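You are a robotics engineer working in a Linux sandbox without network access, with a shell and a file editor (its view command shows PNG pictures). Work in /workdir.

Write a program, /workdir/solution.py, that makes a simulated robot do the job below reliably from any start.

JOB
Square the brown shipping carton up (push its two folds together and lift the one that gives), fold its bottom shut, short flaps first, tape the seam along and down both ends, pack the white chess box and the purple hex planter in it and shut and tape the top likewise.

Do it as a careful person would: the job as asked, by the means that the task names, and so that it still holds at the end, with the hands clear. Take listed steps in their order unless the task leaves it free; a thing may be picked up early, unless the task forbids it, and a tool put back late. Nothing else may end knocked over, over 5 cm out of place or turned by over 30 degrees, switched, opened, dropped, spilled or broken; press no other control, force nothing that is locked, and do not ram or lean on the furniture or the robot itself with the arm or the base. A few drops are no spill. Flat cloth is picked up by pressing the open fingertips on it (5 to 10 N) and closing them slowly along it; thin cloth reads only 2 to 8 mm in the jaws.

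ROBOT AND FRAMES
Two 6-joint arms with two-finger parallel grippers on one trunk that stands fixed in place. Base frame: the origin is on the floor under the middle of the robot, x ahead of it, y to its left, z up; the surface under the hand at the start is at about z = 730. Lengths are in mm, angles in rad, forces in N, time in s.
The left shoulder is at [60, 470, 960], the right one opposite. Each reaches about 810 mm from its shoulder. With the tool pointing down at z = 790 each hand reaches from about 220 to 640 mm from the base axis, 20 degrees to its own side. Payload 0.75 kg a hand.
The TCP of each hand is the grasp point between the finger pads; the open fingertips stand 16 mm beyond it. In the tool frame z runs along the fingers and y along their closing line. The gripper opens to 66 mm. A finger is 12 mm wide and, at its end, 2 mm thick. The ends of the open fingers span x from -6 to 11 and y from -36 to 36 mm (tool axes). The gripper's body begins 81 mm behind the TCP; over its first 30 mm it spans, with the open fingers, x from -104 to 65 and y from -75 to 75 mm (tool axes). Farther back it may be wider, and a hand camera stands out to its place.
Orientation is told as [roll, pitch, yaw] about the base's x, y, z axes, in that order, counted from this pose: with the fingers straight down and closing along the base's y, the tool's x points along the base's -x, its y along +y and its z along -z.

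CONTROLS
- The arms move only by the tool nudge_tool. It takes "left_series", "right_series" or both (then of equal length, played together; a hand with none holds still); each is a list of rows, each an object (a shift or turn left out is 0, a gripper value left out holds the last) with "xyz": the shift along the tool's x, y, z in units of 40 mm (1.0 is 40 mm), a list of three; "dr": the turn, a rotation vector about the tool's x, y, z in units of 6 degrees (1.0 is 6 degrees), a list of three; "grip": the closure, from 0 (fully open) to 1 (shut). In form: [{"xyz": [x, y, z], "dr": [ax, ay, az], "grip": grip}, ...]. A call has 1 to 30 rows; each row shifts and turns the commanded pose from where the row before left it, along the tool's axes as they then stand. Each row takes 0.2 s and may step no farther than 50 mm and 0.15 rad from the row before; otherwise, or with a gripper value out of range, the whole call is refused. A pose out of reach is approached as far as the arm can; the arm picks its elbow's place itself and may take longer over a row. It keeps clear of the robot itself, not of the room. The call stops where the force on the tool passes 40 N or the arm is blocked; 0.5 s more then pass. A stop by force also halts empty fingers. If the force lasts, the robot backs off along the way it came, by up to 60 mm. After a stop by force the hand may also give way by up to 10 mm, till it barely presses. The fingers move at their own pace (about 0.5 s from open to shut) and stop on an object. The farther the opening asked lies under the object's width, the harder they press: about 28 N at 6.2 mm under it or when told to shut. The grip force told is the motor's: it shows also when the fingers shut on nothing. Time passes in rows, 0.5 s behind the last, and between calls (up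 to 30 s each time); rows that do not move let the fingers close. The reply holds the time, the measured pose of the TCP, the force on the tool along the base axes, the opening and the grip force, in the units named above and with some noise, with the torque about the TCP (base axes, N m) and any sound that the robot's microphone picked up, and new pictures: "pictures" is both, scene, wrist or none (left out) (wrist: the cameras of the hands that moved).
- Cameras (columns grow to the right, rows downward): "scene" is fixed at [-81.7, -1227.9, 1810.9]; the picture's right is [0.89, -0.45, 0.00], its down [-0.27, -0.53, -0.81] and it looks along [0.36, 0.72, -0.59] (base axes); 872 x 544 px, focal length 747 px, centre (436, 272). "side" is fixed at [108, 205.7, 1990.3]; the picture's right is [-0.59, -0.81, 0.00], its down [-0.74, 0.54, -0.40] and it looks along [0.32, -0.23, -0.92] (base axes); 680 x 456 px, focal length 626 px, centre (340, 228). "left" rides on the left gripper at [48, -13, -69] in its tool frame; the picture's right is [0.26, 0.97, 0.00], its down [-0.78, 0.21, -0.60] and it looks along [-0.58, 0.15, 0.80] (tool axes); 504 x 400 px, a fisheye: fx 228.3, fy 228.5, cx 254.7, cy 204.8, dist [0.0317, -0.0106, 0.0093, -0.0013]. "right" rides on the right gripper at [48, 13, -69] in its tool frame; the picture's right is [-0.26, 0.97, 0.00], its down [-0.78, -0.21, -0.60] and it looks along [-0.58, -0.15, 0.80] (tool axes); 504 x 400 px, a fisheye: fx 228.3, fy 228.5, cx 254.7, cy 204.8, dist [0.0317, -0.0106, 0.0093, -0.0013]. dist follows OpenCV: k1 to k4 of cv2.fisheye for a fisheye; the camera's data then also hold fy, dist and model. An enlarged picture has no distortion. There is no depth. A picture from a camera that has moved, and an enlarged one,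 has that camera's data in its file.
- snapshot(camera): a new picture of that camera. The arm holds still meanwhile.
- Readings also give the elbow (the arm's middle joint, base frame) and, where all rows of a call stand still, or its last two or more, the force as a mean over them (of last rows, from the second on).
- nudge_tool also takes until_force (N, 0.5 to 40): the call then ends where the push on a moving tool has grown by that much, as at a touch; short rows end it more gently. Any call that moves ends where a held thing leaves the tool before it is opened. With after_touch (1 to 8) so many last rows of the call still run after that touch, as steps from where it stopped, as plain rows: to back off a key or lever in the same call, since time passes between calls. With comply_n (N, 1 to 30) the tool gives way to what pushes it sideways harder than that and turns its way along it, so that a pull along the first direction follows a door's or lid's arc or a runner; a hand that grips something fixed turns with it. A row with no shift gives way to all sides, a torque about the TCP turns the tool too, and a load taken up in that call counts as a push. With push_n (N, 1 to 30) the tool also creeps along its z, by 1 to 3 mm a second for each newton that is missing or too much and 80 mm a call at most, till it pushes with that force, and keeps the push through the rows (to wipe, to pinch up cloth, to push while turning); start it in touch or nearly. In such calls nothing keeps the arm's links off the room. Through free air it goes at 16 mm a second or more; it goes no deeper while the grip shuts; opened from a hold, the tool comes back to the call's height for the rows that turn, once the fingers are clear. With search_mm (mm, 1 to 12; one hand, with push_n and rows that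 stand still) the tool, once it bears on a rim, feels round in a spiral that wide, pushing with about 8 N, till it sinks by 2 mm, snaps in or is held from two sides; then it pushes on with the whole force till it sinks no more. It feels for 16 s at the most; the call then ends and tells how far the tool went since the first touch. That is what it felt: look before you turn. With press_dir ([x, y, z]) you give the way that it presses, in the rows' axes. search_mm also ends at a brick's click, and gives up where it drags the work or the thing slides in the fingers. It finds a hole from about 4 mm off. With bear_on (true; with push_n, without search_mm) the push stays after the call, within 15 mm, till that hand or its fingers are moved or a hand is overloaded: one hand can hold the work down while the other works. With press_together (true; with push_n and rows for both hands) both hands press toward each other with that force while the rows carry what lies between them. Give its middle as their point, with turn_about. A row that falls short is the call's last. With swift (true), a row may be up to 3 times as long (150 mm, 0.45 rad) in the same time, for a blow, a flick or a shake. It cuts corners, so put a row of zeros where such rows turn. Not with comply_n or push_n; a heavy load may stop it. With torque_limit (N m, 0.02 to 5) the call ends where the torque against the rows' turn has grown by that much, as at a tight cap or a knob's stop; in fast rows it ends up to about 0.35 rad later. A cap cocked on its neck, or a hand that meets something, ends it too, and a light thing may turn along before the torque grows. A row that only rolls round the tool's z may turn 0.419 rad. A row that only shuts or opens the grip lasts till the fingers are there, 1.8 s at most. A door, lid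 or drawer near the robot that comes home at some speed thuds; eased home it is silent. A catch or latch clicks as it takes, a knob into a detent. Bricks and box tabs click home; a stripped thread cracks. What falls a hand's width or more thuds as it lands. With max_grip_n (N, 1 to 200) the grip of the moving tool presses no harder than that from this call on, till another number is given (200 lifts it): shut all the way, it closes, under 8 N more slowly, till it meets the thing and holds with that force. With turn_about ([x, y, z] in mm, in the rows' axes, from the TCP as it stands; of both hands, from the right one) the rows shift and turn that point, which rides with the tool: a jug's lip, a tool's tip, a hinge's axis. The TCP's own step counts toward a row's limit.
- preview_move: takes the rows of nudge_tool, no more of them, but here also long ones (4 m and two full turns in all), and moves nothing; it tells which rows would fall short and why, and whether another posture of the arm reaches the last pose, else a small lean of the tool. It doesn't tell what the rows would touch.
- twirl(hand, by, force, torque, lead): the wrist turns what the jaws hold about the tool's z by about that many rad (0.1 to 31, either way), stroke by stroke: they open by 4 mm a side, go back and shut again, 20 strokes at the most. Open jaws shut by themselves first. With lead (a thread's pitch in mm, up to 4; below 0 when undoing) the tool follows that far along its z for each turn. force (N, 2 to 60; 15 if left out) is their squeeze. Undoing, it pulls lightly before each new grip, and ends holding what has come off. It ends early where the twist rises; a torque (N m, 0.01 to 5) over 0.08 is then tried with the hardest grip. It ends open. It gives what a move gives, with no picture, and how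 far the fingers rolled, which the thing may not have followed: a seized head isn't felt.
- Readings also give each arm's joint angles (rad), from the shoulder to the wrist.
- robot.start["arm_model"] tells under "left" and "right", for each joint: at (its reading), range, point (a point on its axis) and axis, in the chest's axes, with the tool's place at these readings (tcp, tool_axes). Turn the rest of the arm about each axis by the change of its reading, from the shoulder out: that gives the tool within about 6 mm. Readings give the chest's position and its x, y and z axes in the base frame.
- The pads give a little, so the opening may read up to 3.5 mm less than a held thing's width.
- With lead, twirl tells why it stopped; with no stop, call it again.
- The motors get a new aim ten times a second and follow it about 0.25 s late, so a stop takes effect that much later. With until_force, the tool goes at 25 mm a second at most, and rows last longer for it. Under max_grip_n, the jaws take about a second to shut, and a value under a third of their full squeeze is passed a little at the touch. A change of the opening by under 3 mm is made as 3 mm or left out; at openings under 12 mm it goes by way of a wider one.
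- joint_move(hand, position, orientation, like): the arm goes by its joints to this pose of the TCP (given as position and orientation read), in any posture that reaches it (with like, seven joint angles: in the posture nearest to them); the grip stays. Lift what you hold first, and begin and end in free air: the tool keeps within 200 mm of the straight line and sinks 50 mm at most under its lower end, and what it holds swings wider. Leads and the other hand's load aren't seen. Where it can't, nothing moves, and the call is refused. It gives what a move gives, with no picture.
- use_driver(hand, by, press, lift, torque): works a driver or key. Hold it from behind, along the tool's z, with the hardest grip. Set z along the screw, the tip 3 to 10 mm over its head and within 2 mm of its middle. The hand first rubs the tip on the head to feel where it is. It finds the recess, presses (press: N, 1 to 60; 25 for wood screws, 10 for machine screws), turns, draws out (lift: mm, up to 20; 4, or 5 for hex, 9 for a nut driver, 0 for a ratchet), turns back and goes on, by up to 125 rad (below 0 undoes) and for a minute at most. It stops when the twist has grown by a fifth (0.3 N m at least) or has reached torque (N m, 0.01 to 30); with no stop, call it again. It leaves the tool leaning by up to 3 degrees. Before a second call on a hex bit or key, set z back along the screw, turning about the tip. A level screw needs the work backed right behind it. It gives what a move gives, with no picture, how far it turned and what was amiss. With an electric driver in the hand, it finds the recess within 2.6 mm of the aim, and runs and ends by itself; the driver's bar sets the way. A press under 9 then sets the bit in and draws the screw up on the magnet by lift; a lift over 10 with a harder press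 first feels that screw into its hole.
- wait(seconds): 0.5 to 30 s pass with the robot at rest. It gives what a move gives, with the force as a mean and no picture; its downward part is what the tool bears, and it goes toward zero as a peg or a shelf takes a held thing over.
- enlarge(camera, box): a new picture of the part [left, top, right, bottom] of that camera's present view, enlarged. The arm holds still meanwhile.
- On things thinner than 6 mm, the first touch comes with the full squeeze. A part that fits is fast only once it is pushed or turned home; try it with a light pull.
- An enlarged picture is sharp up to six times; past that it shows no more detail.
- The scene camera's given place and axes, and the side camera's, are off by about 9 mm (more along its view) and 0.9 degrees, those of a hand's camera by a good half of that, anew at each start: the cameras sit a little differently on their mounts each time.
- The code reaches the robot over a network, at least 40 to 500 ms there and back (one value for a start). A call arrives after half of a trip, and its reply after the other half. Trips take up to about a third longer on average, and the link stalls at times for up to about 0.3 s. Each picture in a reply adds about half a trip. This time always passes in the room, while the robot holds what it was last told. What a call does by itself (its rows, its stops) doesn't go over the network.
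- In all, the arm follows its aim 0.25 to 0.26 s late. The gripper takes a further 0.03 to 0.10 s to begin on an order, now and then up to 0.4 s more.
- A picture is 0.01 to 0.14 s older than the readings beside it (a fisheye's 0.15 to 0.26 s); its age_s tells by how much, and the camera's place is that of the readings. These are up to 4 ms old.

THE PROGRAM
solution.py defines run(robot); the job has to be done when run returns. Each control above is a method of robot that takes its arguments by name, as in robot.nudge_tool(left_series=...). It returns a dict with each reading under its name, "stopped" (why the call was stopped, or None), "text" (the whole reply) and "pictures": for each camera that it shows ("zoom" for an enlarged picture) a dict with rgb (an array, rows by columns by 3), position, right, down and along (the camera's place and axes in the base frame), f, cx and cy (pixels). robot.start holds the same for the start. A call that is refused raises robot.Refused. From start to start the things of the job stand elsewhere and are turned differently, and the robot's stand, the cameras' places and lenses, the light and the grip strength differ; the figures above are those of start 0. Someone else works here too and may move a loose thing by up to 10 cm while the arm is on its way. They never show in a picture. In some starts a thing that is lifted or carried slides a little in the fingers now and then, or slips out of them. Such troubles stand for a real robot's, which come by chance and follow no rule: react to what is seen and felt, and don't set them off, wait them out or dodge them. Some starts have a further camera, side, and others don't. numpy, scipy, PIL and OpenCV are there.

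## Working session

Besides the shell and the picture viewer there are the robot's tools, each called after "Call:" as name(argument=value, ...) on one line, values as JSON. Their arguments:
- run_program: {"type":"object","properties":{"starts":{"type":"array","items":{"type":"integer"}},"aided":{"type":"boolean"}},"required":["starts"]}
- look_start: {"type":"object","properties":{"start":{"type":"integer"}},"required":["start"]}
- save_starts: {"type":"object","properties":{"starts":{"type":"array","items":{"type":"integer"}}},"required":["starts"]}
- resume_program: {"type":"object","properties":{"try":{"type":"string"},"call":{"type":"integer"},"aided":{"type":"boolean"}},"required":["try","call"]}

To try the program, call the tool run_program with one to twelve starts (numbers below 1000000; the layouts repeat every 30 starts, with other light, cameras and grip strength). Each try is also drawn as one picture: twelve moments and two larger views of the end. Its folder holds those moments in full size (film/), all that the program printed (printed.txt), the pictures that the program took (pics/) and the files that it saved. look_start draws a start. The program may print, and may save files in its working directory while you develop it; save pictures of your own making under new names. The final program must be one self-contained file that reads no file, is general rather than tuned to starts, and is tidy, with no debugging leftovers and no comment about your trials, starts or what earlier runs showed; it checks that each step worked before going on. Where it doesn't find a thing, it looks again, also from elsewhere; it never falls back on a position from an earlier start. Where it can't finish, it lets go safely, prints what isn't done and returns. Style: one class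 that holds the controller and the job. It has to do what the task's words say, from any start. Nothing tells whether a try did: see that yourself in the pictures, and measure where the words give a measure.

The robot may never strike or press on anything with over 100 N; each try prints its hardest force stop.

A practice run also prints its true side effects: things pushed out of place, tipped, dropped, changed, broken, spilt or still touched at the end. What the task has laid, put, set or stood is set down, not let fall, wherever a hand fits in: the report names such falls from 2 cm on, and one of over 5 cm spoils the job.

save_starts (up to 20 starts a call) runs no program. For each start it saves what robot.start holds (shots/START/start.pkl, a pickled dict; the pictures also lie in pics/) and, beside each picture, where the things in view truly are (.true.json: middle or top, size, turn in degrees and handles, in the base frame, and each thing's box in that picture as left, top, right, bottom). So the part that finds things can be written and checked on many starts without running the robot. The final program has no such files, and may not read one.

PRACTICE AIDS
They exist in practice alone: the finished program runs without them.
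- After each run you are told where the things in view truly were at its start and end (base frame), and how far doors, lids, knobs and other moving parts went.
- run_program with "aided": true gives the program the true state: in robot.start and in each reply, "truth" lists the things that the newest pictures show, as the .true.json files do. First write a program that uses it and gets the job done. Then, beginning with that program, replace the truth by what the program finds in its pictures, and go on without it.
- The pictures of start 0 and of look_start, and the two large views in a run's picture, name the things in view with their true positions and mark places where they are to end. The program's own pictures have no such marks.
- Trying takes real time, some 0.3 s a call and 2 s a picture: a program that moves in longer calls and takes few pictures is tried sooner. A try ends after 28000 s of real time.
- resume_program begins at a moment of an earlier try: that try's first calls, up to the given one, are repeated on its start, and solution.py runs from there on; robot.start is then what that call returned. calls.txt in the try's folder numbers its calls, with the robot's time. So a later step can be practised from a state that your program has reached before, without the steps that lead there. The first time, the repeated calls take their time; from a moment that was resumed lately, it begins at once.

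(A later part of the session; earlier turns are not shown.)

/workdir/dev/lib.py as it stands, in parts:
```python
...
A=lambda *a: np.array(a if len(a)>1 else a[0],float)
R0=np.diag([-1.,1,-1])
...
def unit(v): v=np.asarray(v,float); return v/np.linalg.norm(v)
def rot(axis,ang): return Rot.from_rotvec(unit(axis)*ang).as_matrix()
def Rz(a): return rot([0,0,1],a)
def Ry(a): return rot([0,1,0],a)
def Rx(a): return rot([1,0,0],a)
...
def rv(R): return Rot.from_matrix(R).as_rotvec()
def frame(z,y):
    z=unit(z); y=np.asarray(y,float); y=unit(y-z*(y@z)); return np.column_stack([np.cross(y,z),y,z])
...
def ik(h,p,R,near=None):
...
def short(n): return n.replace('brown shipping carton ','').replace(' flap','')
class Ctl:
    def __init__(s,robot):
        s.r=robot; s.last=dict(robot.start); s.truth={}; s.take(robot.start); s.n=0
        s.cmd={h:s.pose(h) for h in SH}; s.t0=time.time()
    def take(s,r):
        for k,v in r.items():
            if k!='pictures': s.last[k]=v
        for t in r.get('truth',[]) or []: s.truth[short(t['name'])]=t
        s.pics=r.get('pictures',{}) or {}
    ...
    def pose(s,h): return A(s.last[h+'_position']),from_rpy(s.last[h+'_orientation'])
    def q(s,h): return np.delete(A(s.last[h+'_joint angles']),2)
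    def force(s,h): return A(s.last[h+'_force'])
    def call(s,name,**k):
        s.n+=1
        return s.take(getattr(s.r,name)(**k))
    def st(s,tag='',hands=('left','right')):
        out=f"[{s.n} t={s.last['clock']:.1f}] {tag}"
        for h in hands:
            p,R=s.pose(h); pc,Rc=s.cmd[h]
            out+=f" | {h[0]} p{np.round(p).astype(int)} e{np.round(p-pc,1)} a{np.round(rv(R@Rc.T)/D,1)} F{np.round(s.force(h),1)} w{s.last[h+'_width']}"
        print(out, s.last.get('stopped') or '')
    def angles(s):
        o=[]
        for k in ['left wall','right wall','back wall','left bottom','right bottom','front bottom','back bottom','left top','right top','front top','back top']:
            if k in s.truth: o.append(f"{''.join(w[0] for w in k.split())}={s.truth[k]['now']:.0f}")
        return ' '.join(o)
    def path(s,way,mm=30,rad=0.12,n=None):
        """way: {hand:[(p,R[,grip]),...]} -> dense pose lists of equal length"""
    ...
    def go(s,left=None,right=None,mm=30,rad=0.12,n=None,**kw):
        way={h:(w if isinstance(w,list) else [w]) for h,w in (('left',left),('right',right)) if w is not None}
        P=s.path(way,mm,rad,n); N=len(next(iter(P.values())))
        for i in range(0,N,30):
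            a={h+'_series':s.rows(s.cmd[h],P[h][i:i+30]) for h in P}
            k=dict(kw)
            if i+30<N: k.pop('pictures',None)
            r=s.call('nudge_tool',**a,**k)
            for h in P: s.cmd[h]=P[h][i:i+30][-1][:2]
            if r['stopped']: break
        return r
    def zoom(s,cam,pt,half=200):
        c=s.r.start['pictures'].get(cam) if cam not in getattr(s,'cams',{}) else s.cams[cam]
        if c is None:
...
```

View /workdir/view/a.png

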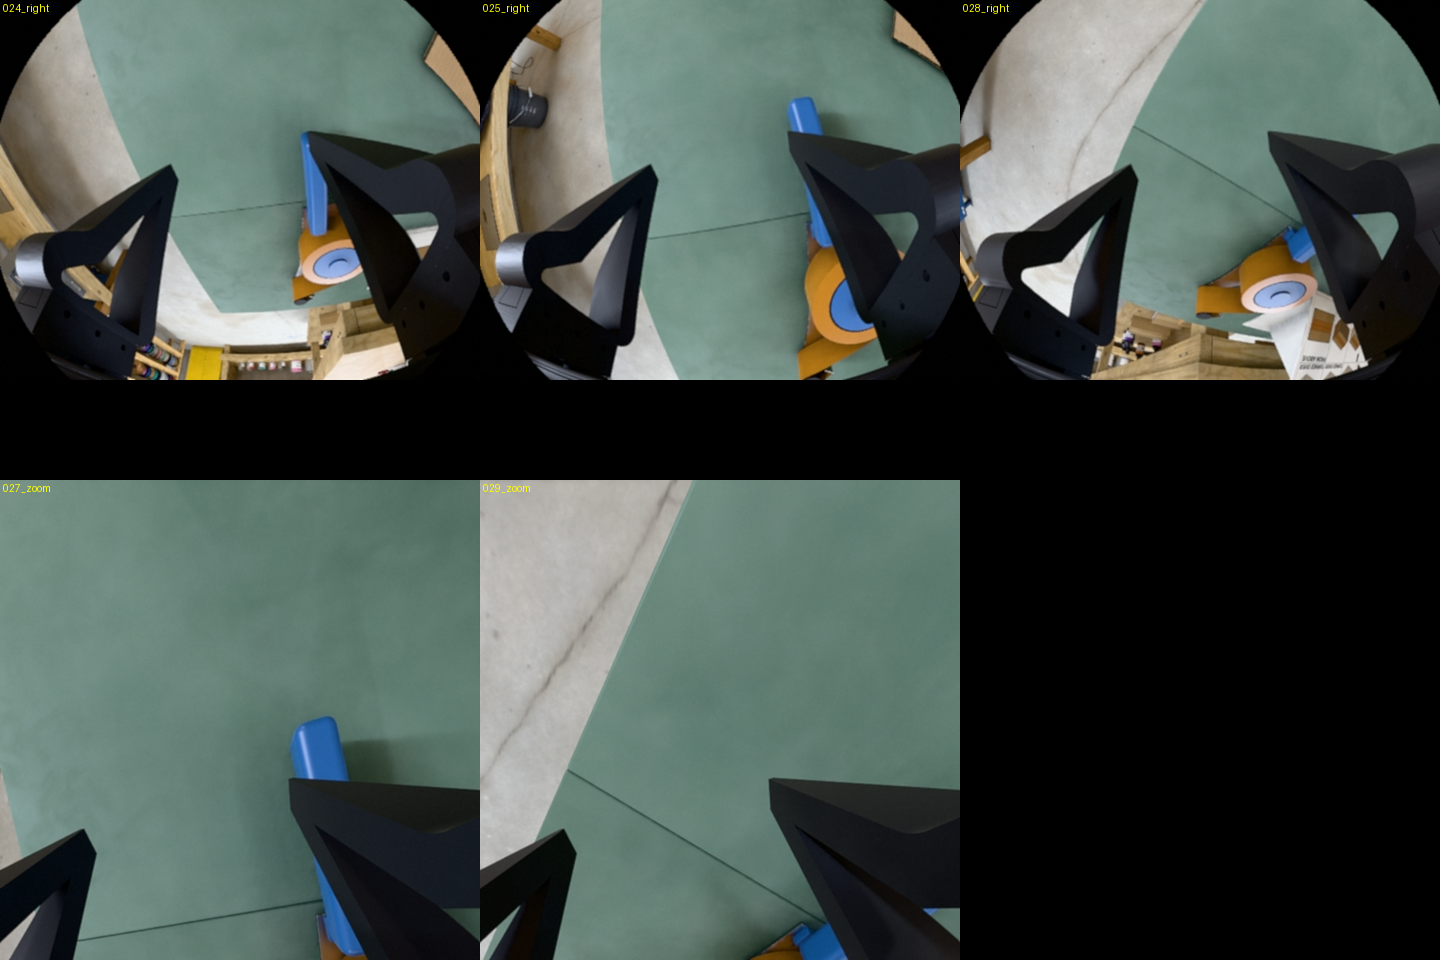

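```bash
cd /workdir; python3 - <<'E'
import re
s=open('dev/lib.py').read()
s=s.replace("""            if r['stopped']: break
""","""            if r['stopped']:
                for h in P: s.cmd[h]=s.pose(h)
                break
""")
open('dev/lib.py','w').write(s)
E
cat > solution.py <<'E'
import sys; sys.path.insert(0,'/workdir/dev')
from lib import *
Z=A(0,0,1)
def run(robot):
    c=Ctl(robot); c.st('start')
    c.go(right=(A(430,-330,900),Rz(0.0)@Rx(0.9)@R0,0.))
    c.zoom('scene',A(430,-380,950),130)
    c.go(right=(A(430,-330,900),Rz(0.0)@Ry(0)@Rx(0.9)@R0@Rz(1.57),0.))
    c.zoom('scene',A(430,-380,950),130)
    c.go(right=(A(430,-330,900),frame([0,1,-0.6],[1,0,0]),0.)) if 0 else None
    t=c.truth
    Bp=A(t['back wall']['pivot']); Cp=A(t['right wall']['pivot']); u=Bp-Cp; u[2]=0; u=unit(u); v=np.cross(Z,u)
    C=A(Cp[0],Cp[1],730); B=C+u*142; Aa=C-u*212
    print(Aa,B,C,u,v)
    # fingers: closing line along the fold, camera on the far side from the carton
    RL=frame(u*np.sin(0.25)-Z*np.cos(0.25),v)
    RR=frame(-u*np.sin(0.6)-Z*np.cos(0.6),-v)
    tip=lambda p,R:p-R[:,2]*16
    for h,p,R in (('left',Aa,RL),('right',B,RR)): print(h,ik(h,tip(p,R),R),R[:,0])
    c.go(left=(tip(Aa-u*25+Z*80,RL),RL,0),right=(tip(B+u*30+Z*80,RR),RR,0)); c.st('above')
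    c.go(left=(tip(Aa-u*25+Z*3,RL),RL,0),right=(tip(B+u*30+Z*3,RR),RR,0),mm=15); c.st('down')
    c.zoom('scene',C+Z*30,200)
    c.go(left=(tip(Aa-u*5+Z*3,RL),RL,0),right=(tip(B+u*5+Z*3,RR),RR,0),mm=15); c.st('near '+c.angles())
    for d in (0,-5,-10):
        c.go(right=(tip(B+u*d+Z*3,RR),RR,0),mm=15); c.st('push '+c.angles())
    c.zoom('scene',C+Z*30,200)
    for a in (5,10,20,30,45,60,75,90,100,110):
        p=C+u*(142*np.cos(a*D)-10)+Z*(3+140*np.sin(a*D))
        c.go(right=(tip(p,RR),RR,0),mm=10); c.st(f'arc {a} '+c.angles())
        if a in (20,60,110): c.zoom('scene',C+Z*30,200)
    c.go(right=(c.cmd['right'][0]+u*100+Z*30,None),mm=10); c.st('off '+c.angles())
    c.zoom('scene',C+Z*30,200)
    c.call('wait',seconds=5); c.st('wait '+c.angles())
E
```

```text
(no output)
```

Call:
run_program(starts=[29], aided=true)

```text
start 29: the program ran to its end; ended at 39 s after 28 calls; force stops 0; side effects: order carton left is still touched; order carton back is still touched; order carton left bottom is still touched; picture: runs/005_start29/film.png
truly, at the start (base frame, mm): white chess box middle [481.0, 171.0, 749.0], turned 139.0 degrees; brown shipping carton inside top [384.0, -79.0, 803.0], turned -98.0 degrees; purple hex planter middle [409.0, 283.0, 751.0], turned 148.0 degrees; brown shipping carton left bottom flap middle [351.0, -39.0, 738.0], turned to 0.0 degrees (shut 90.0, open 0.0); brown shipping carton front bottom flap middle [342.0, -73.0, 732.0], turned to 0.0 degrees (shut 90.0, open 0.0); brown shipping carton back bottom flap middle [323.0, -212.0, 741.0], turned to 0.0 degrees (shut 90.0, open 0.0); brown shipping carton left wall middle [433.0, -50.0, 738.0], turned to 2.0 degrees (shut 90.0, open 0.0);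 brown shipping carton right bottom flap middle [322.0, -247.0, 734.0], turned to -0.0 degrees (shut 90.0, open 0.0); brown shipping carton back wall middle [409.0, -223.0, 741.0], turned to 178.0 degrees (shut 90.0, open 0.0); brown shipping carton right wall middle [404.0, -258.0, 734.0], turned to 2.0 degrees (shut 90.0, open 0.0); brown shipping carton left top flap middle [514.0, -61.0, 738.0], turned to 0.0 degrees (shut 90.0, open 0.0); brown shipping carton front top flap middle [513.0, -97.0, 732.0], turned to 0.0 degrees (shut 90.0, open 0.0); brown shipping carton back top flap middle [494.0, -235.0, 741.0], turned to 0.0 degrees (shut 90.0, open 0.0); brown shipping carton right top flap middle [486.0, -270.0, 734.0], turned to -0.0 degrees (shut 90.0, open 0.0)
truly, at the end (base frame, mm): white chess box middle [481.0, 171.0, 749.0], turned 139.0 degrees; brown shipping carton inside top [386.0, -70.0, 803.0], turned -100.0 degrees; purple hex planter middle [409.0, 283.0, 751.0], turned 148.0 degrees; brown shipping carton left wall middle [448.0, 21.0, 804.0], turned to 85.2 degrees (shut 90.0, open 0.0); brown shipping carton left top flap middle [529.0, 6.0, 803.0], turned to 1.3 degrees (shut 90.0, open 0.0); brown shipping carton left bottom flap middle [367.0, 35.0, 803.0], turned to 1.5 degrees (shut 90.0, open 0.0); brown shipping carton right wall middle [411.0, -189.0, 803.0], turned to 85.2 degrees (shut 90.0, open 0.0); brown shipping carton right top flap middle [492.0, -203.0, 803.0], turned to -0.0 degrees (shut 90.0, open 0.0); brown shipping carton front top flap middle [515.0, -93.0, 732.0], turned to 0.1 degrees (shut 90.0, open 0.0); brown shipping carton right bottom flap middle [329.0, -175.0, 803.0], turned to -0.0 degrees (shut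 90.0, open 0.0); brown shipping carton front bottom flap middle [345.0, -63.0, 732.0], turned to 0.5 degrees (shut 90.0, open 0.0); brown shipping carton back wall middle [428.0, -90.0, 875.0], turned to 94.8 degrees (shut 90.0, open 0.0); brown shipping carton back top flap middle [513.0, -105.0, 875.0], turned to 0.0 degrees (shut 90.0, open 0.0); brown shipping carton back bottom flap middle [343.0, -74.0, 875.0], turned to 0.0 degrees (shut 90.0, open 0.0); blue tape gun middle [596.0, -486.0, 759.0], turned 4.0 degrees; carton leaflet middle [762.0, -161.0, 863.0], turned -83.0 degrees
truly, parts that move: brown shipping carton left bottom flap turns from 90 (shut) to 0 (open) degrees: 0 at the start, 0 to 1.6 on the way, 1.5 at the end; brown shipping carton front bottom flap turns from 90 (shut) to 0 (open) degrees: 0 at the start, 0 to 0.5 on the way, 0.5 at the end; brown shipping carton back bottom flap turns from 90 (shut) to 0 (open) degrees: 0 at the start, 0 to 0 on the way, 0 at the end; brown shipping carton left wall turns from 90 (shut) to 0 (open) degrees: 2 at the start, 2 to 94.2 on the way, 85.2 at the end; brown shipping carton right bottom flap turns from 90 (shut) to 0 (open) degrees: -0 at the start, -0 to -0 on the way, -0 at the end; brown shipping carton back wall turns from 90 (shut) to 0 (open) degrees: 178 at the start, 85.8 to 178 on the way, 94.8 at the end; brown shipping carton right wall turns from 90 (shut) to 0 (open) degrees: 2 at the start, 2 to 94.2 on the way, 85.2 at the end; brown shipping carton left top flap turns from 90 (shut) to 0 (open) degrees: 0 at the start, 0 to 1.3 on the way, 1.3 at the end
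r p[ 392 -328  764] e[-1.7 -0.9 -6.6] a[ 0.6  1.2 -1. ] F[ 1.7 -2.1 -7.5] w66.1 
[15 t=20.8] arc 20 lw=2 rw=2 bw=178 lb=0 rb=-0 fb=0 bb=0 lt=0 rt=-0 ft=0 bt=0 | l p[448  36 749] e[4.9 5.9 0.7] a[ 0.2 -0.1  0.5] F[-6.6 10.1  3.1] w66.1 | r p[ 394 -323  789] e[-1.1 -2.8 -5.2] a[ 0.5  1.2 -1.4] F[ 1.8 -4.2 -6.6] w66.1 
[17 t=22.1] arc 30 lw=2 rw=2 bw=178 lb=0 rb=-0 fb=0 bb=0 lt=0 rt=-0 ft=0 bt=0 | l p[451  39 749] e[7.8 8.7 0.4] a[ 0.3 -0.2  0.8] F[-5.9 10.3  1.8] w66.1 | r p[ 394 -316  809] e[-2.8 -6.3 -6.9] a[ 0.4  1.3 -1.5] F[-1.5 -5.4 -6. ] w66.1 
[18 t=23.5] arc 45 lw=2 rw=2 bw=178 lb=0 rb=-0 fb=0 bb=0 lt=0 rt=-0 ft=0 bt=0 | l p[453  42 748] e[ 9.9 12.  -0.1] a[ 0.7 -0.2  1. ] F[-5.2 11.4  5.5] w66.1 | r p[ 400 -306  838] e[  0.7 -18.8  -7. ] a[-0.2  0.8 -2. ] F[ -3.4 -14.   -3.4] w66.1 
[19 t=24.9] arc 60 lw=51 rw=51 bw=129 lb=0 rb=-0 fb=0 bb=0 lt=0 rt=-0 ft=0 bt=0 | l p[455  44 748] e[11.9 14.4 -0.3] a[0.8 0.  1.3] F[-4.2  9.7  4.3] w66.1 | r p[ 402 -264  859] e[-2.  -5.7 -8.1] a[ 0.3  1.2 -1. ] F[-1.1 -3.1 -5.7] w66.1 
[21 t=26.6] arc 75 lw=65 rw=65 bw=115 lb=0 rb=-0 fb=0 bb=0 lt=0 rt=-0 ft=0 bt=0 | l p[455  44 748] e[12.4 14.  -0.3] a[0.6 0.  1.6] F[-9.9 15.3  3.1] w66.1 | r p[ 409 -238  875] e[  1.2 -13.5  -6.7] a[-0.1  1.1 -1.6] F[-3.7 -8.4 -3.1] w66.1 
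[22 t=27.9] arc 90 lw=76 rw=76 bw=104 lb=0 rb=-0 fb=0 bb=0 lt=0 rt=-0 ft=0 bt=0 | l p[462  44 756] e[19.2 13.9  7.1] a[-0.3 -0.2  1.9] F[-1.5 10.3  8.8] w66.1 | r p[ 419 -208  886] e[  5.9 -20.2  -0.4] a[-0.   0.3 -1.8] F[-10.5 -16.1   4.6] w65.8 
[23 t=29.1] arc 100 lw=86 rw=86 bw=94 lb=1 rb=-0 fb=0 bb=0 lt=0 rt=-0 ft=0 bt=0 | l p[466  46 759] e[23.  15.8 10.5] a[-0.5 -0.6  2. ] F[-4.6 14.9 11.3] w66.1 | r p[ 424 -183  890] e[  7.7 -19.8   5.6] a[ 0.3  0.2 -1.8] F[-13.5 -20.4  11.4] w65.8 
[24 t=30.3] arc 110 lw=94 rw=94 bw=86 lb=1 rb=-0 fb=0 bb=0 lt=0 rt=-0 ft=0 bt=0 | l p[480  60 759] e[37.5 30.5 10.4] a[-0.4 -0.7  3.7] F[-1.9 19.9 11.2] w66.1 | r p[ 435 -165  890] e[ 15.2 -24.9  11.9] a[ 0.8  0.1 -2.9] F[-13.8 -23.7  16.8] w66.1 
[26 t=33.2] off lw=85 rw=85 bw=95 lb=2 rb=-0 fb=0 bb=0 lt=1 rt=-0 ft=0 bt=0 | l p[455  34 759] e[11.7  3.7 10.5] a[-0.7 -0.7  1. ] F[-2.9  7.5  7.6] w66.1 | r p[ 406 -236  904] e[ 0.  3. -4.] a[ 0.6  0.8 -0.2] F[ 7.7  4.5 -2.5] w66.1 
[28 t=38.9] wait lw=85 rw=85 bw=95 lb=2 rb=-0 fb=0 bb=0 lt=1 rt=-0 ft=0 bt=0 | l p[454  33 759] e[11.5  3.2 10.5] a[-0.7 -0.7  0.9] F[-2.4  6.   8.7] w66.1 | r p[ 405 -237  904] e[-0.8  2.4 -3.8] a[ 0.7  0.9 -0.1] F[ 6.1  2.7 -2.7] w66.1
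```

```bash
cd /workdir; cat $(ls -d runs/* | tail -1)/printed.txt | cut -c1-260; tools/mont.py L zoom -w 560
```

```text
[0 t=0.0] start | l p[ 329  130 1025] e[0. 0. 0.] a[0. 0. 0.] F[-0.5 -0.2  0.4] w66.1 | r p[ 279  -75 1055] e[0. 0. 0.] a[0. 0. 0.] F[ 0.1  0.1 -0.3] w66.1 
[441.71  21.05 730.  ] [ 393.77 -329.69  730.  ] [ 413. -189.  730.] [-0.14 -0.99  0.  ] [ 0.99 -0.14  0.  ]
left [ 0.79  1.    1.02  0.24  0.98 -1.03] [ 0.13  0.96 -0.25]
right [ 0.06  0.54  2.22  1.21  0.63 -2.47] [-0.11 -0.82 -0.56]
[5 t=12.4] above | l p[444  49 825] e[-1.8 -0.3 -0.1] a[ 0.1 -0.   0.2] F[-12.7  10.6   1.2] w66.1 | r p[ 386 -363  820] e[-2.5  5.  -2.9] a[ 1.   1.1 -0.1] F[ 8.1  0.8 -4.5] w66.1 
[6 t=14.1] down | l p[446  47 753] e[ 0.8 -3.   4.5] a[-0.3 -0.3  0.2] F[-3.   2.3  3.9] w66.1 | r p[ 386 -363  749] e[-2.5  5.2  2.6] a[ 1.1  0.6 -0.5] F[-3.9 -0.2  4.3] w66.1 
[8 t=15.2] near lw=2 rw=2 bw=178 lb=0 rb=-0 fb=0 bb=0 lt=0 rt=-0 ft=0 bt=0 | l p[443  31 750] e[0.1 1.5 1.1] a[-0.1 -0.1  0. ] F[-10.8  11.6   4.1] w66.1 | r p[ 388 -338  748] e[-3.5  5.2  2.1] a[ 1.   0.3 -0. ] F[-6.  -1.1  3.7] w66.1 
[9 t=16.0] push lw=2 rw=2 bw=178 lb=0 rb=-0 fb=0 bb=0 lt=0 rt=-0 ft=0 bt=0 | l p[443  31 750] e[0.4 1.2 1.1] a[-0.1 -0.1 -0.1] F[-10.9  12.1   3. ] w66.1 | r p[ 390 -335  749] e[-2.7  3.8  2.6] a[ 1.   0.3 -0.1] F[-5.3 -1.6  4.2] w66.1 
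[10 t=16.8] push lw=2 rw=2 bw=178 lb=0 rb=-0 fb=0 bb=0 lt=0 rt=-0 ft=0 bt=0 | l p[443  31 749] e[0.5 1.5 0.9] a[-0.  -0.1  0. ] F[-11.3  11.5   3.1] w66.1 | r p[ 391 -332  748] e[-2.6  2.1  1.8] a[ 0.9  0.4 -0.3] F[-4.8 -3.2  3.7] w66.1 
[11 t=17.6] push lw=2 rw=2 bw=178 lb=0 rb=-0 fb=0 bb=0 lt=0 rt=-0 ft=0 bt=0 | l p[446  34 749] e[2.7 3.8 0.8] a[ 0.1 -0.1  0.2] F[-9.3 10.7  4. ] w66.1 | r p[ 392 -329  748] e[-2.4  0.1  1.3] a[ 0.8  0.5 -0.7] F[-6.3 -4.1  4.5] w66.1 
[13 t=18.6] arc 5 lw=2 rw=2 bw=178 lb=0 rb=-0 fb=0 bb=0 lt=0 rt=-0 ft=0 bt=0 | l p[446  34 749] e[2.9 3.9 0.8] a[ 0.1 -0.1  0.3] F[-8.8 10.5  3. ] w66.1 | r p[ 390 -328  752] e[-3.9  0.4 -6.5] a[ 0.6  1.3 -0.9] F[-0.4 -1.9 -7. ] w66.1 
[14 t=19.6] arc 10 lw=2 rw=2 bw=178 lb=0 rb=-0 fb=0 bb=0 lt=0 rt=-0 ft=0 bt=0 | l p[446  34 749] e[3.1 4.  0.7] a[ 0.1 -0.1  0.3] F[-7.6  9.5  2.7] w66.1 | r p[ 392 -328  764] e[-1.7 -0.9 -6.6] a[ 0.6  1.2 -1. ] F[ 1.7 -2.1 -7.5] w66.1 
[15 t=20.8] arc 20 lw=2 rw=2 bw=178 lb=0 rb=-0 fb=0 bb=0 lt=0 rt=-0 ft=0 bt=0 | l p[448  36 749] e[4.9 5.9 0.7] a[ 0.2 -0.1  0.5] F[-6.6 10.1  3.1] w66.1 | r p[ 394 -323  789] e[-1.1 -2.8 -5.2] a[ 0.5  1.2 -1.4] F[ 1.8 -4.2 -6.6] w66.1 
[17 t=22.1] arc 30 lw=2 rw=2 bw=178 lb=0 rb=-0 fb=0 bb=0 lt=0 rt=-0 ft=0 bt=0 | l p[451  39 749] e[7.8 8.7 0.4] a[ 0.3 -0.2  0.8] F[-5.9 10.3  1.8] w66.1 | r p[ 394 -316  809] e[-2.8 -6.3 -6.9] a[ 0.4  1.3 -1.5] F[-1.5 -5.4 -6. ] w66.1 
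[18 t=23.5] arc 45 lw=2 rw=2 bw=178 lb=0 rb=-0 fb=0 bb=0 lt=0 rt=-0 ft=0 bt=0 | l p[453  42 748] e[ 9.9 12.  -0.1] a[ 0.7 -0.2  1. ] F[-5.2 11.4  5.5] w66.1 | r p[ 400 -306  838] e[  0.7 -18.8  -7. ] a[-0.2  0.8 -2. ] F[ -3.4 -14.   -3.4] w66.1 
[19 t=24.9] arc 60 lw=51 rw=51 bw=129 lb=0 rb=-0 fb=0 bb=0 lt=0 rt=-0 ft=0 bt=0 | l p[455  44 748] e[11.9 14.4 -0.3] a[0.8 0.  1.3] F[-4.2  9.7  4.3] w66.1 | r p[ 402 -264  859] e[-2.  -5.7 -8.1] a[ 0.3  1.2 -1. ] F[-1.1 -3.1 -5.7] w66.1 
[21 t=26.6] arc 75 lw=65 rw=65 bw=115 lb=0 rb=-0 fb=0 bb=0 lt=0 rt=-0 ft=0 bt=0 | l p[455  44 748] e[12.4 14.  -0.3] a[0.6 0.  1.6] F[-9.9 15.3  3.1] w66.1 | r p[ 409 -238  875] e[  1.2 -13.5  -6.7] a[-0.1  1.1 -1.6] F[-3.7 -8.4 -3.1] w66.1 
[22 t=27.9] arc 90 lw=76 rw=76 bw=104 lb=0 rb=-0 fb=0 bb=0 lt=0 rt=-0 ft=0 bt=0 | l p[462  44 756] e[19.2 13.9  7.1] a[-0.3 -0.2  1.9] F[-1.5 10.3  8.8] w66.1 | r p[ 419 -208  886] e[  5.9 -20.2  -0.4] a[-0.   0.3 -1.8] F[-10.5 -16.1   4.6] w65.8 
[23 t=29.1] arc 100 lw=86 rw=86 bw=94 lb=1 rb=-0 fb=0 bb=0 lt=0 rt=-0 ft=0 bt=0 | l p[466  46 759] e[23.  15.8 10.5] a[-0.5 -0.6  2. ] F[-4.6 14.9 11.3] w66.1 | r p[ 424 -183  890] e[  7.7 -19.8   5.6] a[ 0.3  0.2 -1.8] F[-13.5 -20.4  11.4] w65.8 
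[24 t=30.3] arc 110 lw=94 rw=94 bw=86 lb=1 rb=-0 fb=0 bb=0 lt=0 rt=-0 ft=0 bt=0 | l p[480  60 759] e[37.5 30.5 10.4] a[-0.4 -0.7  3.7] F[-1.9 19.9 11.2] w66.1 | r p[ 435 -165  890] e[ 15.2 -24.9  11.9] a[ 0.8  0.1 -2.9] F[-13.8 -23.7  16.8] w66.1 
[26 t=33.2] off lw=85 rw=85 bw=95 lb=2 rb=-0 fb=0 bb=0 lt=1 rt=-0 ft=0 bt=0 | l p[455  34 759] e[11.7  3.7 10.5] a[-0.7 -0.7  1. ] F[-2.9  7.5  7.6] w66.1 | r p[ 406 -236  904] e[ 0.  3. -4.] a[ 0.6  0.8 -0.2] F[ 7.7  4.5 -2.5] w66.1 
[28 t=38.9] wait lw=85 rw=85 bw=95 lb=2 rb=-0 fb=0 bb=0 lt=1 rt=-0 ft=0 bt=0 | l p[454  33 759] e[11.5  3.2 10.5] a[-0.7 -0.7  0.9] F[-2.4  6.   8.7] w66.1 | r p[ 405 -237  904] e[-0.8  2.4 -3.8] a[ 0.7  0.9 -0.1] F[ 6.1  2.7 -2.7] w66.1 
/workdir/runs/005_start29 8 (1680, 1047)
```

View /workdir/view/a.png

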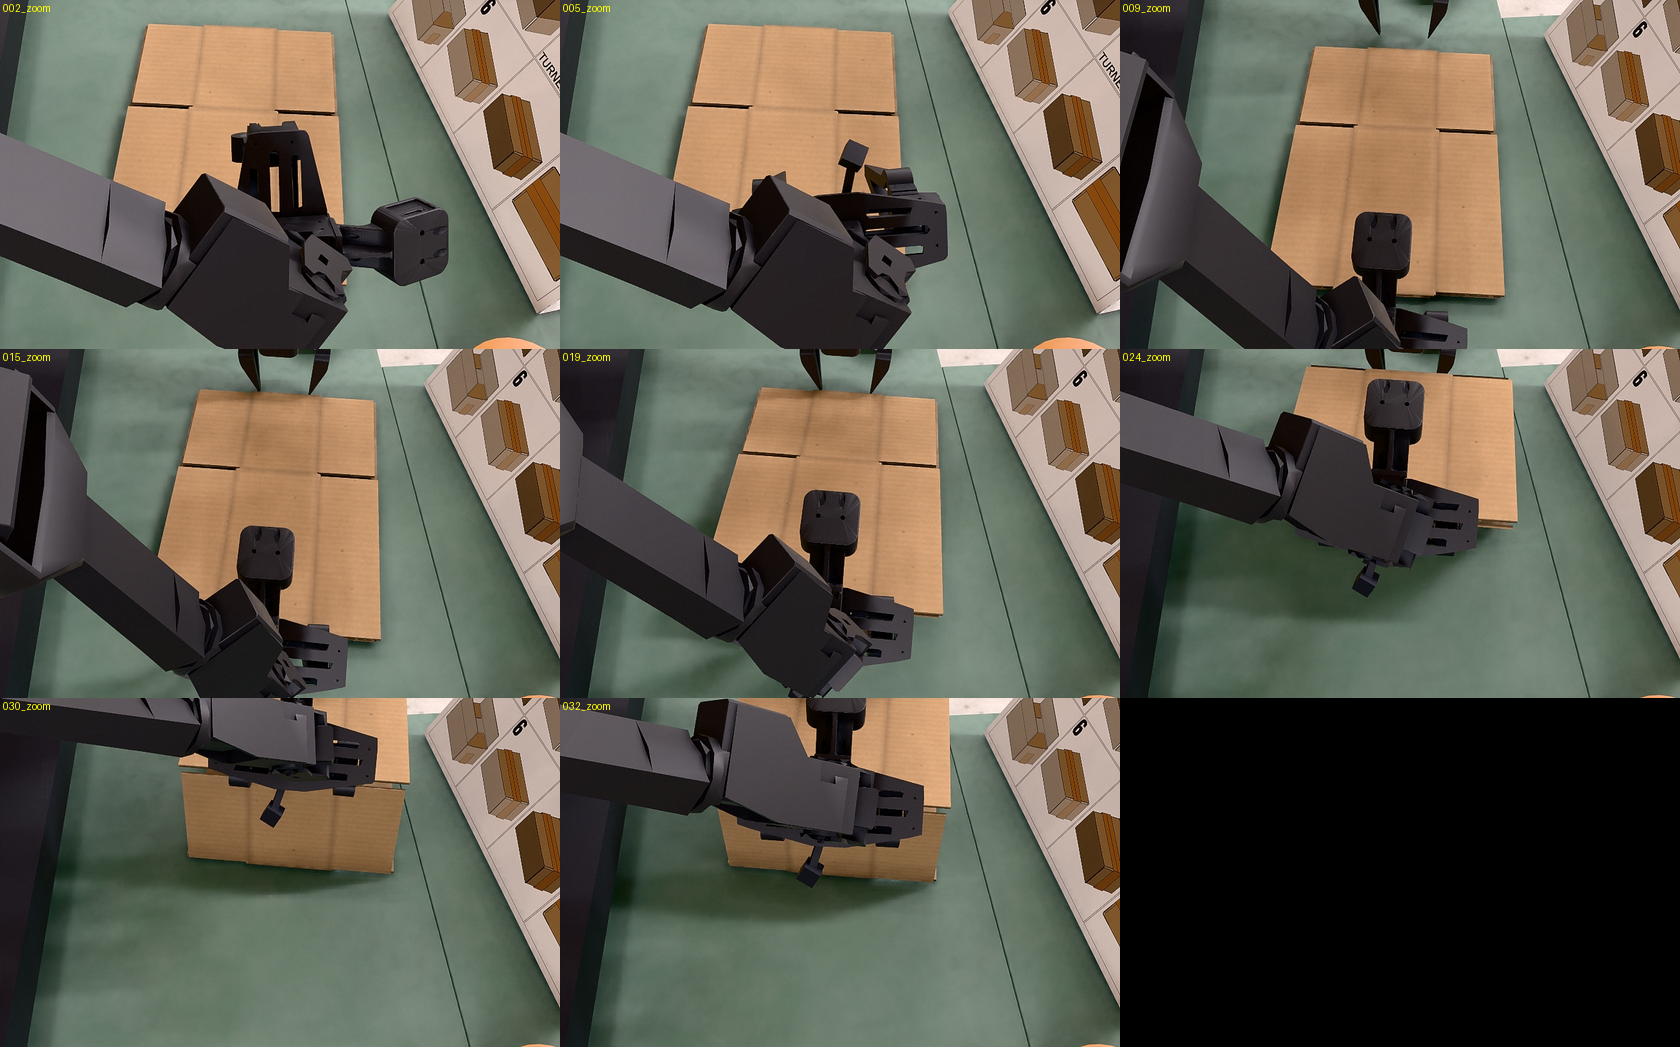

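```bash
cd /workdir; python3 - <<'E'
s=open('dev/lib.py').read()
s=s.replace("""            out+=f" | {h[0]} p{np.round(p).astype(int)} e{np.round(p-pc,1)} a{np.round(rv(R@Rc.T)/D,1)} F{np.round(s.force(h),1)} w{s.last[h+'_width']}"
        print(out, s.last.get('stopped') or '')""","""            out+=f" |{h[0]} p{I(p)} e{I(p-pc)} F{I(s.force(h))}"
            a=np.linalg.norm(rv(R@Rc.T))/D
            if a>3: out+=f' a{a:.0f}'
        log(out, (s.last.get('stopped') or '')[:90])""")
s=s.replace("class Ctl:","""Z=A(0,0,1); X=A(1,0,0); Y=A(0,1,0)
def I(v): return '('+','.join(str(int(round(x))) for x in v)+')'
def log(*a):
    with open('log.txt','a') as f: print(*a,file=f)
def tip(p,R,g=None): return (p-R[:,2]*16,R,g)
class Ctl:""")
s=s.replace("""        o=[]
        for k in ['left wall','right wall','back wall','left bottom','right bottom','front bottom','back bottom','left top','right top','front top','back top']:
            if k in s.truth: o.append(f"{''.join(w[0] for w in k.split())}={s.truth[k]['now']:.0f}")
        return ' '.join(o)""","""        g=lambda k:f"{s.truth[k]['now']:.0f}" if k in s.truth else '?'
        return 'w'+g('left wall')+' B['+' '.join(g(k+' bottom') for k in ('left','right','front','back'))+'] T['+' '.join(g(k+' top') for k in ('left','right','front','back'))+']'
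    def box(s):
        \"\"\"true centre and axes (u: left->right, v: bottom->top, w: front->back)\"\"\"
        t=s.truth; l=A(t['left wall']['centre']); r=A(t['right wall']['centre']); u=unit(r-l)
        v=-A(t['left wall']['axis']); v=unit(v-u*(u@v))
        return (l+r)/2,u,v,np.cross(u,v)
    def bs(s,tag):
        c,u,v,w=s.box(); s.st(f"{tag} {s.angles()} c{I(c)} u{I(u*100)} v{I(v*100)}")""")
open('dev/lib.py','w').write(s)
E
cat > tools/lg <<'E'
#!/bin/bash
d=$(ls -d /workdir/runs/${1:-}* | tail -1); cat $d/log.txt
E
chmod +x tools/lg
cat > solution.py <<'E'
import sys; sys.path.insert(0,'/workdir/dev')
from lib import *
def run(robot):
    c=Ctl(robot)
    t=c.truth
    Bp=A(t['back wall']['pivot']); Cp=A(t['right wall']['pivot']); u=Bp-Cp; u[2]=0; u=unit(u); v=np.cross(Z,u)
    C=A(Cp[0],Cp[1],730); B=C+u*142; Aa=C-u*212
    RL=frame(u*np.sin(0.87)-Z*np.cos(0.87),v)
    RR=frame(-u*np.sin(0.75)-Z*np.cos(0.75),-v)
    c.go(left=tip(Aa-u*25+Z*80,RL,0),right=tip(B+u*30+Z*80,RR,0))
    c.go(left=tip(Aa-u*25+Z*3,RL,0),right=tip(B+u*30+Z*3,RR,0),mm=15); c.bs('down')
    c.go(left=tip(Aa+u*10+Z*3,RL,0),right=tip(B-u*20+Z*3,RR,0),mm=10); c.bs('push')
    for a in (5,10,20,30,45,60,75,90,100):
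        p=C+u*(135*np.cos(a*D)-20)+Z*(3+130*np.sin(a*D))
        c.go(right=tip(p,RR,0),mm=10); c.bs(f'arc {a}')
    c.zoom('side',C+Z*30,250)
    c.go(left=(c.cmd['left'][0]-u*50+Z*10,None),right=(c.cmd['right'][0]+u*80,None),mm=10); c.bs('off')
    c.call('wait',seconds=3); c.bs('wait')
    # squeeze and roll
    cc,u,v,w=c.box(); u[2]=0; u=unit(u); v=np.cross(Z,u)
    def hands(cc,u,half,roll,tilt):
        v=np.cross(Z,u); out={}
        for h,s in (('left',1),('right',-1)):
            R=rot(u,roll)@frame(s*u*np.cos(tilt)-Z*np.sin(tilt),s*v)
            out[h]=tip(cc-s*u*half,R,0)
        return out
    g=cc+Z*15
    c.go(**hands(g,u,140,0,0.1)); c.bs('beside')
    c.go(**hands(g,u,95,0,0.1),mm=10); c.bs('squeeze')
    g=A(400,0,880); u=-Y
    c.go(**hands(g,u,95,0,0.1),mm=15); c.bs('lift')
    log(c.q('left'),c.q('right'))
    c.go(**hands(g,u,95,-np.pi/2,0.1)); c.bs('roll')
    log(c.q('left'),c.q('right'))
    c.zoom('side',g,250)
    cc,_,_,_=c.box(); g=g-Z*(cc[2]-851)
    c.go(**hands(g,u,95,-np.pi/2,0.1),mm=10); c.bs('set')
    c.go(**hands(g,u,150,-np.pi/2,0.1),mm=10); c.bs('release')
    c.zoom('scene',g,250)
E
```

```text
(no output)
```

Call:
run_program(starts=[29], aided=true)

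```text
start 29: the program ran to its end; ended at 36 s after 23 calls; force stops 0; side effects: order carton right is still touched; picture: runs/006_start29/film.png
truly, at the start (base frame, mm): white chess box middle [481.0, 171.0, 749.0], turned 139.0 degrees; brown shipping carton inside top [384.0, -79.0, 803.0], turned -98.0 degrees; purple hex planter middle [409.0, 283.0, 751.0], turned 148.0 degrees; brown shipping carton left bottom flap middle [351.0, -39.0, 738.0], turned to 0.0 degrees (shut 90.0, open 0.0); brown shipping carton front bottom flap middle [342.0, -73.0, 732.0], turned to 0.0 degrees (shut 90.0, open 0.0); brown shipping carton back bottom flap middle [323.0, -212.0, 741.0], turned to 0.0 degrees (shut 90.0, open 0.0); brown shipping carton left wall middle [433.0, -50.0, 738.0], turned to 2.0 degrees (shut 90.0, open 0.0); brown shipping carton right bottom flap middle [322.0, -247.0, 734.0], turned to -0.0 degrees (shut 90.0, open 0.0); brown shipping carton back wall middle [409.0, -223.0, 741.0], turned to 178.0 degrees (shut 90.0, open 0.0); brown shipping carton right wall middle [404.0, -258.0, 734.0], turned to 2.0 degrees (shut 90.0, open 0.0); brown shipping carton left top flap middle [514.0, -61.0, 738.0], turned to 0.0 degrees (shut 90.0, open 0.0); brown shipping carton front top flap middle [513.0, -97.0, 732.0], turned to 0.0 degrees (shut 90.0, open 0.0); brown shipping carton back top flap middle [494.0, -235.0, 741.0], turned to 0.0 degrees (shut 90.0, open 0.0); brown shipping carton right top flap middle [486.0, -270.0, 734.0], turned to -0.0 degrees (shut 90.0, open 0.0)
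truly, at the end (base frame, mm): brown shipping carton middle [397.0, 16.0, 741.0], turned -79.0 degrees; white chess box middle [490.0, 182.0, 749.0], turned 135.0 degrees; brown shipping carton inside top [352.0, 13.0, 812.0], turned -79.0 degrees; purple hex planter middle [409.0, 283.0, 751.0], turned 148.0 degrees; brown shipping carton right wall middle [423.0, -123.0, 812.0], turned to 55.0 degrees (shut 90.0, open 0.0); brown shipping carton right bottom flap middle [342.0, -138.0, 811.0], turned to -0.0 degrees (shut 90.0, open 0.0); brown shipping carton left wall middle [383.0, 86.0, 795.0], turned to 55.0 degrees (shut 90.0, open 0.0); brown shipping carton back wall middle [410.0, -53.0, 866.0], turned to 125.0 degrees (shut 90.0, open 0.0); brown shipping carton left top flap middle [464.0, 101.0, 795.0], turned to -0.5 degrees (shut 90.0, open 0.0); brown shipping carton right top flap middle [504.0, -108.0, 812.0], turned to -0.0 degrees (shut 90.0, open 0.0); brown shipping carton back bottom flap middle [325.0, -69.0, 866.0], turned to 0.0 degrees (shut 90.0, open 0.0); brown shipping carton back top flap middle [494.0, -37.0, 866.0], turned to 0.0 degrees (shut 90.0, open 0.0); brown shipping carton left bottom flap middle [302.0, 70.0, 795.0], turned to -0.0 degrees (shut 90.0, open 0.0); brown shipping carton front top flap middle [481.0, 32.0, 741.0], turned to 0.8 degrees (shut 90.0, open 0.0); brown shipping carton front bottom flap middle [312.0, 0.0, 741.0], turned to 0.1 degrees (shut 90.0, open 0.0); carton leaflet middle [762.0, -161.0, 863.0], turned -83.0 degrees
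truly, parts that move: brown shipping carton left bottom flap turns from 90 (shut) to 0 (open) degrees: 0 at the start, 0 to 0 on the way, -0 at the end; brown shipping carton front bottom flap turns from 90 (shut) to 0 (open) degrees: 0 at the start, 0 to 0.1 on the way, 0.1 at the end; brown shipping carton back bottom flap turns from 90 (shut) to 0 (open) degrees: 0 at the start, 0 to 0 on the way, 0 at the end; brown shipping carton left wall turns from 90 (shut) to 0 (open) degrees: 2 at the start, 2 to 112.1 on the way, 55 at the end; brown shipping carton right bottom flap turns from 90 (shut) to 0 (open) degrees: -0 at the start, -0 to -0 on the way, -0 at the end; brown shipping carton back wall turns from 90 (shut) to 0 (open) degrees: 178 at the start, 67.9 to 178 on the way, 125 at the end; brown shipping carton right wall turns from 90 (shut) to 0 (open) degrees: 2 at the start, 2 to 112.1 on the way, 55 at the end; brown shipping carton left top flap turns from 90 (shut) to 0 (open) degrees: 0 at the start, -0.5 to 0 on the way, -0.5 at the end
```

```bash
cd /workdir; tools/lg; tools/mont.py L zoom -w 480
```

```text
[2 t=5.6] down w2 B[0 -0 0 0] T[0 -0 0 0] c(418,-154,736) u(-14,-99,-2) v(99,-14,0) |l p(445,56,749) e(-2,-2,6) F(-9,8,8) |r p(385,-365,747) e(-3,6,2) F(-4,-2,6) 
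[3 t=7.1] push w2 B[0 -0 0 0] T[0 -0 0 0] c(422,-144,736) u(-16,-99,-2) v(99,-16,0) |l p(458,39,749) e(16,16,6) F(-10,18,12) |r p(394,-327,746) e(-1,-6,1) F(-5,-10,6) 
[4 t=8.1] arc 5 w2 B[0 -0 0 0] T[0 -0 0 0] c(424,-144,738) u(-15,-99,-1) v(99,-15,0) |l p(459,39,749) e(17,16,6) F(-10,17,12) |r p(396,-328,749) e(0,-15,-7) F(-2,-13,-7) 
[5 t=9.1] arc 10 w2 B[0 -0 0 0] T[0 -0 0 0] c(426,-144,744) u(-14,-99,2) v(99,-14,0) |l p(459,39,750) e(17,16,6) F(-10,18,11) |r p(400,-328,761) e(4,-16,-7) F(4,-13,-8) 
[6 t=10.3] arc 20 w2 B[0 -0 0 0] T[0 -0 0 0] c(428,-142,754) u(-13,-99,9) v(99,-13,0) |l p(460,39,750) e(18,16,6) F(-10,17,13) |r p(404,-327,783) e(7,-21,-7) F(4,-15,-7) 
[7 t=11.4] arc 30 w2 B[0 -0 0 0] T[0 -0 0 0] c(430,-140,764) u(-13,-98,15) v(99,-13,0) |l p(460,40,749) e(18,17,6) F(-9,18,12) |r p(407,-324,802) e(9,-28,-8) F(0,-19,-4) a4 
[8 t=12.8] arc 45 w43 B[-0 -0 0 -0] T[-0 -0 0 -0] c(430,-125,782) u(-15,-99,-1) v(99,-15,0) |l p(461,41,749) e(19,18,6) F(-8,18,11) |r p(407,-292,836) e(6,-17,-1) F(-4,-14,3) 
[9 t=14.2] arc 60 w61 B[-0 -0 0 -0] T[-0 -0 0 -0] c(432,-110,795) u(-15,-99,-1) v(99,-15,0) |l p(461,41,749) e(19,18,6) F(-7,17,12) |r p(415,-261,863) e(10,-14,6) F(-2,-12,8) 
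[10 t=15.6] arc 75 w79 B[-0 -0 0 -0] T[-0 -0 0 -0] c(434,-92,802) u(-15,-99,0) v(99,-15,0) |l p(464,41,750) e(22,17,6) F(-7,14,9) |r p(418,-222,879) e(9,-7,8) F(-2,-7,8) 
[11 t=17.0] arc 90 w101 B[-0 -0 0 -0] T[-0 -0 0 -0] c(428,-80,802) u(-16,-99,0) v(99,-16,0) |l p(451,28,750) e(9,5,6) F(-7,9,8) |r p(416,-184,880) e(2,-4,5) F(-6,-4,4) 
[12 t=18.1] arc 100 w112 B[-0 -0 0 -0] T[-0 -0 0 -0] c(428,-70,799) u(-18,-98,1) v(98,-18,0) |l p(449,27,750) e(7,3,6) F(-5,8,7) |r p(417,-161,874) e(-1,-4,1) F(-6,-6,2) 
[14 t=20.4] off w70 B[-0 -0 0 -0] T[-0 -0 0 -0] c(426,-90,800) u(-15,-99,0) v(99,-15,0) |l p(442,62,749) e(-7,-11,-5) F(7,-8,-6) |r p(406,-232,869) e(-1,4,-4) F(7,4,-6) 
[15 t=24.0] wait w70 B[-0 -0 0 -0] T[-0 -0 0 -0] c(426,-90,800) u(-15,-99,0) v(99,-15,0) |l p(442,63,749) e(-7,-10,-5) F(6,-6,-4) |r p(405,-232,869) e(-1,4,-4) F(6,3,-4) 
[16 t=26.0] beside w53 B[-0 -0 0 -0] T[-0 -0 0 -0] c(433,-77,790) u(-16,-99,-1) v(99,-16,0) |l p(447,61,818) e(-3,-3,2) F(-9,4,5) |r p(399,-238,819) e(-4,6,3) F(-4,1,6) 
[17 t=27.6] squeeze w54 B[-0 -0 0 -0] T[-0 -0 0 -0] c(449,-76,792) u(-16,-99,0) v(99,-16,0) |l p(461,38,820) e(18,18,3) F(-9,17,10) |r p(420,-216,818) e(10,-17,2) F(-6,-15,5) 
[18 t=29.9] lift w76 B[-0 -0 0 -0] T[-0 -0 0 -0] c(416,2,845) u(2,-100,5) v(100,2,-1) |l p(408,120,870) e(8,9,-12) F(8,5,-9) |r p(412,-126,873) e(12,-16,-8) F(-2,-12,-6) a3 
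[ 0.41  0.68  1.97  1.91  1.27 -2.65] [ 0.4   0.67  1.99  1.93  1.28 -2.66]
[19 t=33.4] roll w54 B[-0 -0 0 -0] T[-0 -0 1 0] c(410,4,850) u(26,-86,44) v(96,29,0) |l p(406,115,882) e(4,4,2) F(-7,4,4) |r p(405,-113,883) e(4,-2,3) F(-3,-5,4) 
[ 0.41  0.74  1.88  1.85  1.41 -1.08] [ 0.41  0.74  1.88  1.86  1.41 -1.08]
[21 t=34.3] set w54 B[-0 -0 0 -0] T[-0 -0 1 0] c(410,4,850) u(26,-86,44) v(96,29,0) |l p(406,114,882) e(4,3,0) F(-6,4,4) |r p(405,-113,883) e(4,-2,2) F(-1,-2,2) 
[22 t=36.1] release w55 B[-0 -0 0 0] T[-0 -0 1 0] c(403,-18,804) u(19,-98,8) v(98,19,0) |l p(403,162,877) e(1,-4,-5) F(8,-3,-8) |r p(401,-161,875) e(-1,5,-6) F(6,2,-8) 
/workdir/runs/006_start29 3 (1440, 321)
```

View /workdir/view/a.png

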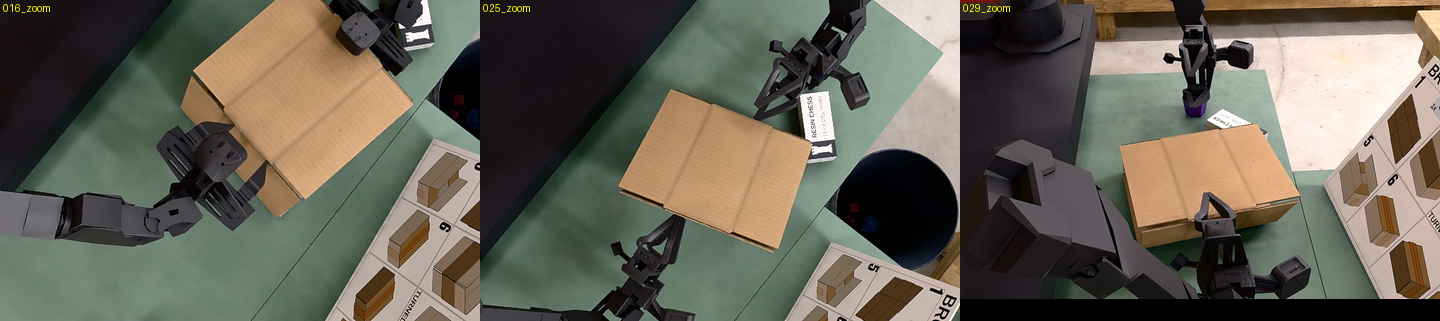

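```bash
cd /workdir; cat > solution.py <<'E'
import sys; sys.path.insert(0,'/workdir/dev')
from lib import *
def geo(c):
    t=c.truth
    Cp=A(t['right wall']['pivot']); v=-A(t['left wall']['axis']); v[2]=0; v=unit(v); u=np.cross(v,Z)
    C=A(Cp[0],Cp[1],730); return C,u,v,t['left wall']['now']
def run(robot):
    c=Ctl(robot)
    C,u,v,a0=geo(c); B=C+u*142; Aa=C-u*212
    RL=frame(u*np.sin(0.87)-Z*np.cos(0.87),v)
    RR=frame(-u*np.sin(0.75)-Z*np.cos(0.75),-v)
    c.go(left=tip(Aa-u*25+Z*80,RL,0),right=tip(B+u*30+Z*80,RR,0))
    c.go(left=tip(Aa-u*25+Z*3,RL,0),right=tip(B+u*30+Z*3,RR,0),mm=15)
    c.go(left=tip(Aa+u*10+Z*3,RL,0),right=tip(B-u*20+Z*3,RR,0),mm=10)
    arc=lambda a,r=130,d=20:tip(C+u*((r+5)*np.cos(a*D)-d)+Z*(3+r*np.sin(a*D)),RR,0)
    c.go(right=[arc(a) for a in (5,10,20,30,45,60,75,90,100)],mm=10); c.bs('arc')
    for top in (125,135,145):
        c.go(left=(c.cmd['left'][0]-u*70+Z*20,None),mm=10); c.bs('left off')
        C,u,v,a0=geo(c)
        for a in np.arange(115,top+1,10):
            c.go(right=arc(a,115,0),mm=10); c.bs(f'arc {a}')
        c.go(right=(c.cmd['right'][0]+u*60+Z*70,None),mm=10); c.bs('off1')
        c.go(right=tip(C+u*120+Z*130,RR),mm=15); c.bs('off2')
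        c.call('wait',seconds=3); c.bs('wait')
        if top==145: break
        C,u,v,a0=geo(c); Aa=C-u*212
        c.go(left=[tip(Aa-u*25+Z*3,RL,0),tip(Aa+u*10+Z*3,RL,0)],mm=10)
        c.go(right=[arc(a) for a in (60,75,90,100)],mm=10); c.bs('arc')
    c.call('wait',seconds=20); c.bs('wait')
    c.zoom('side',C+Z*30,250)
E
```

```text
(no output)
```

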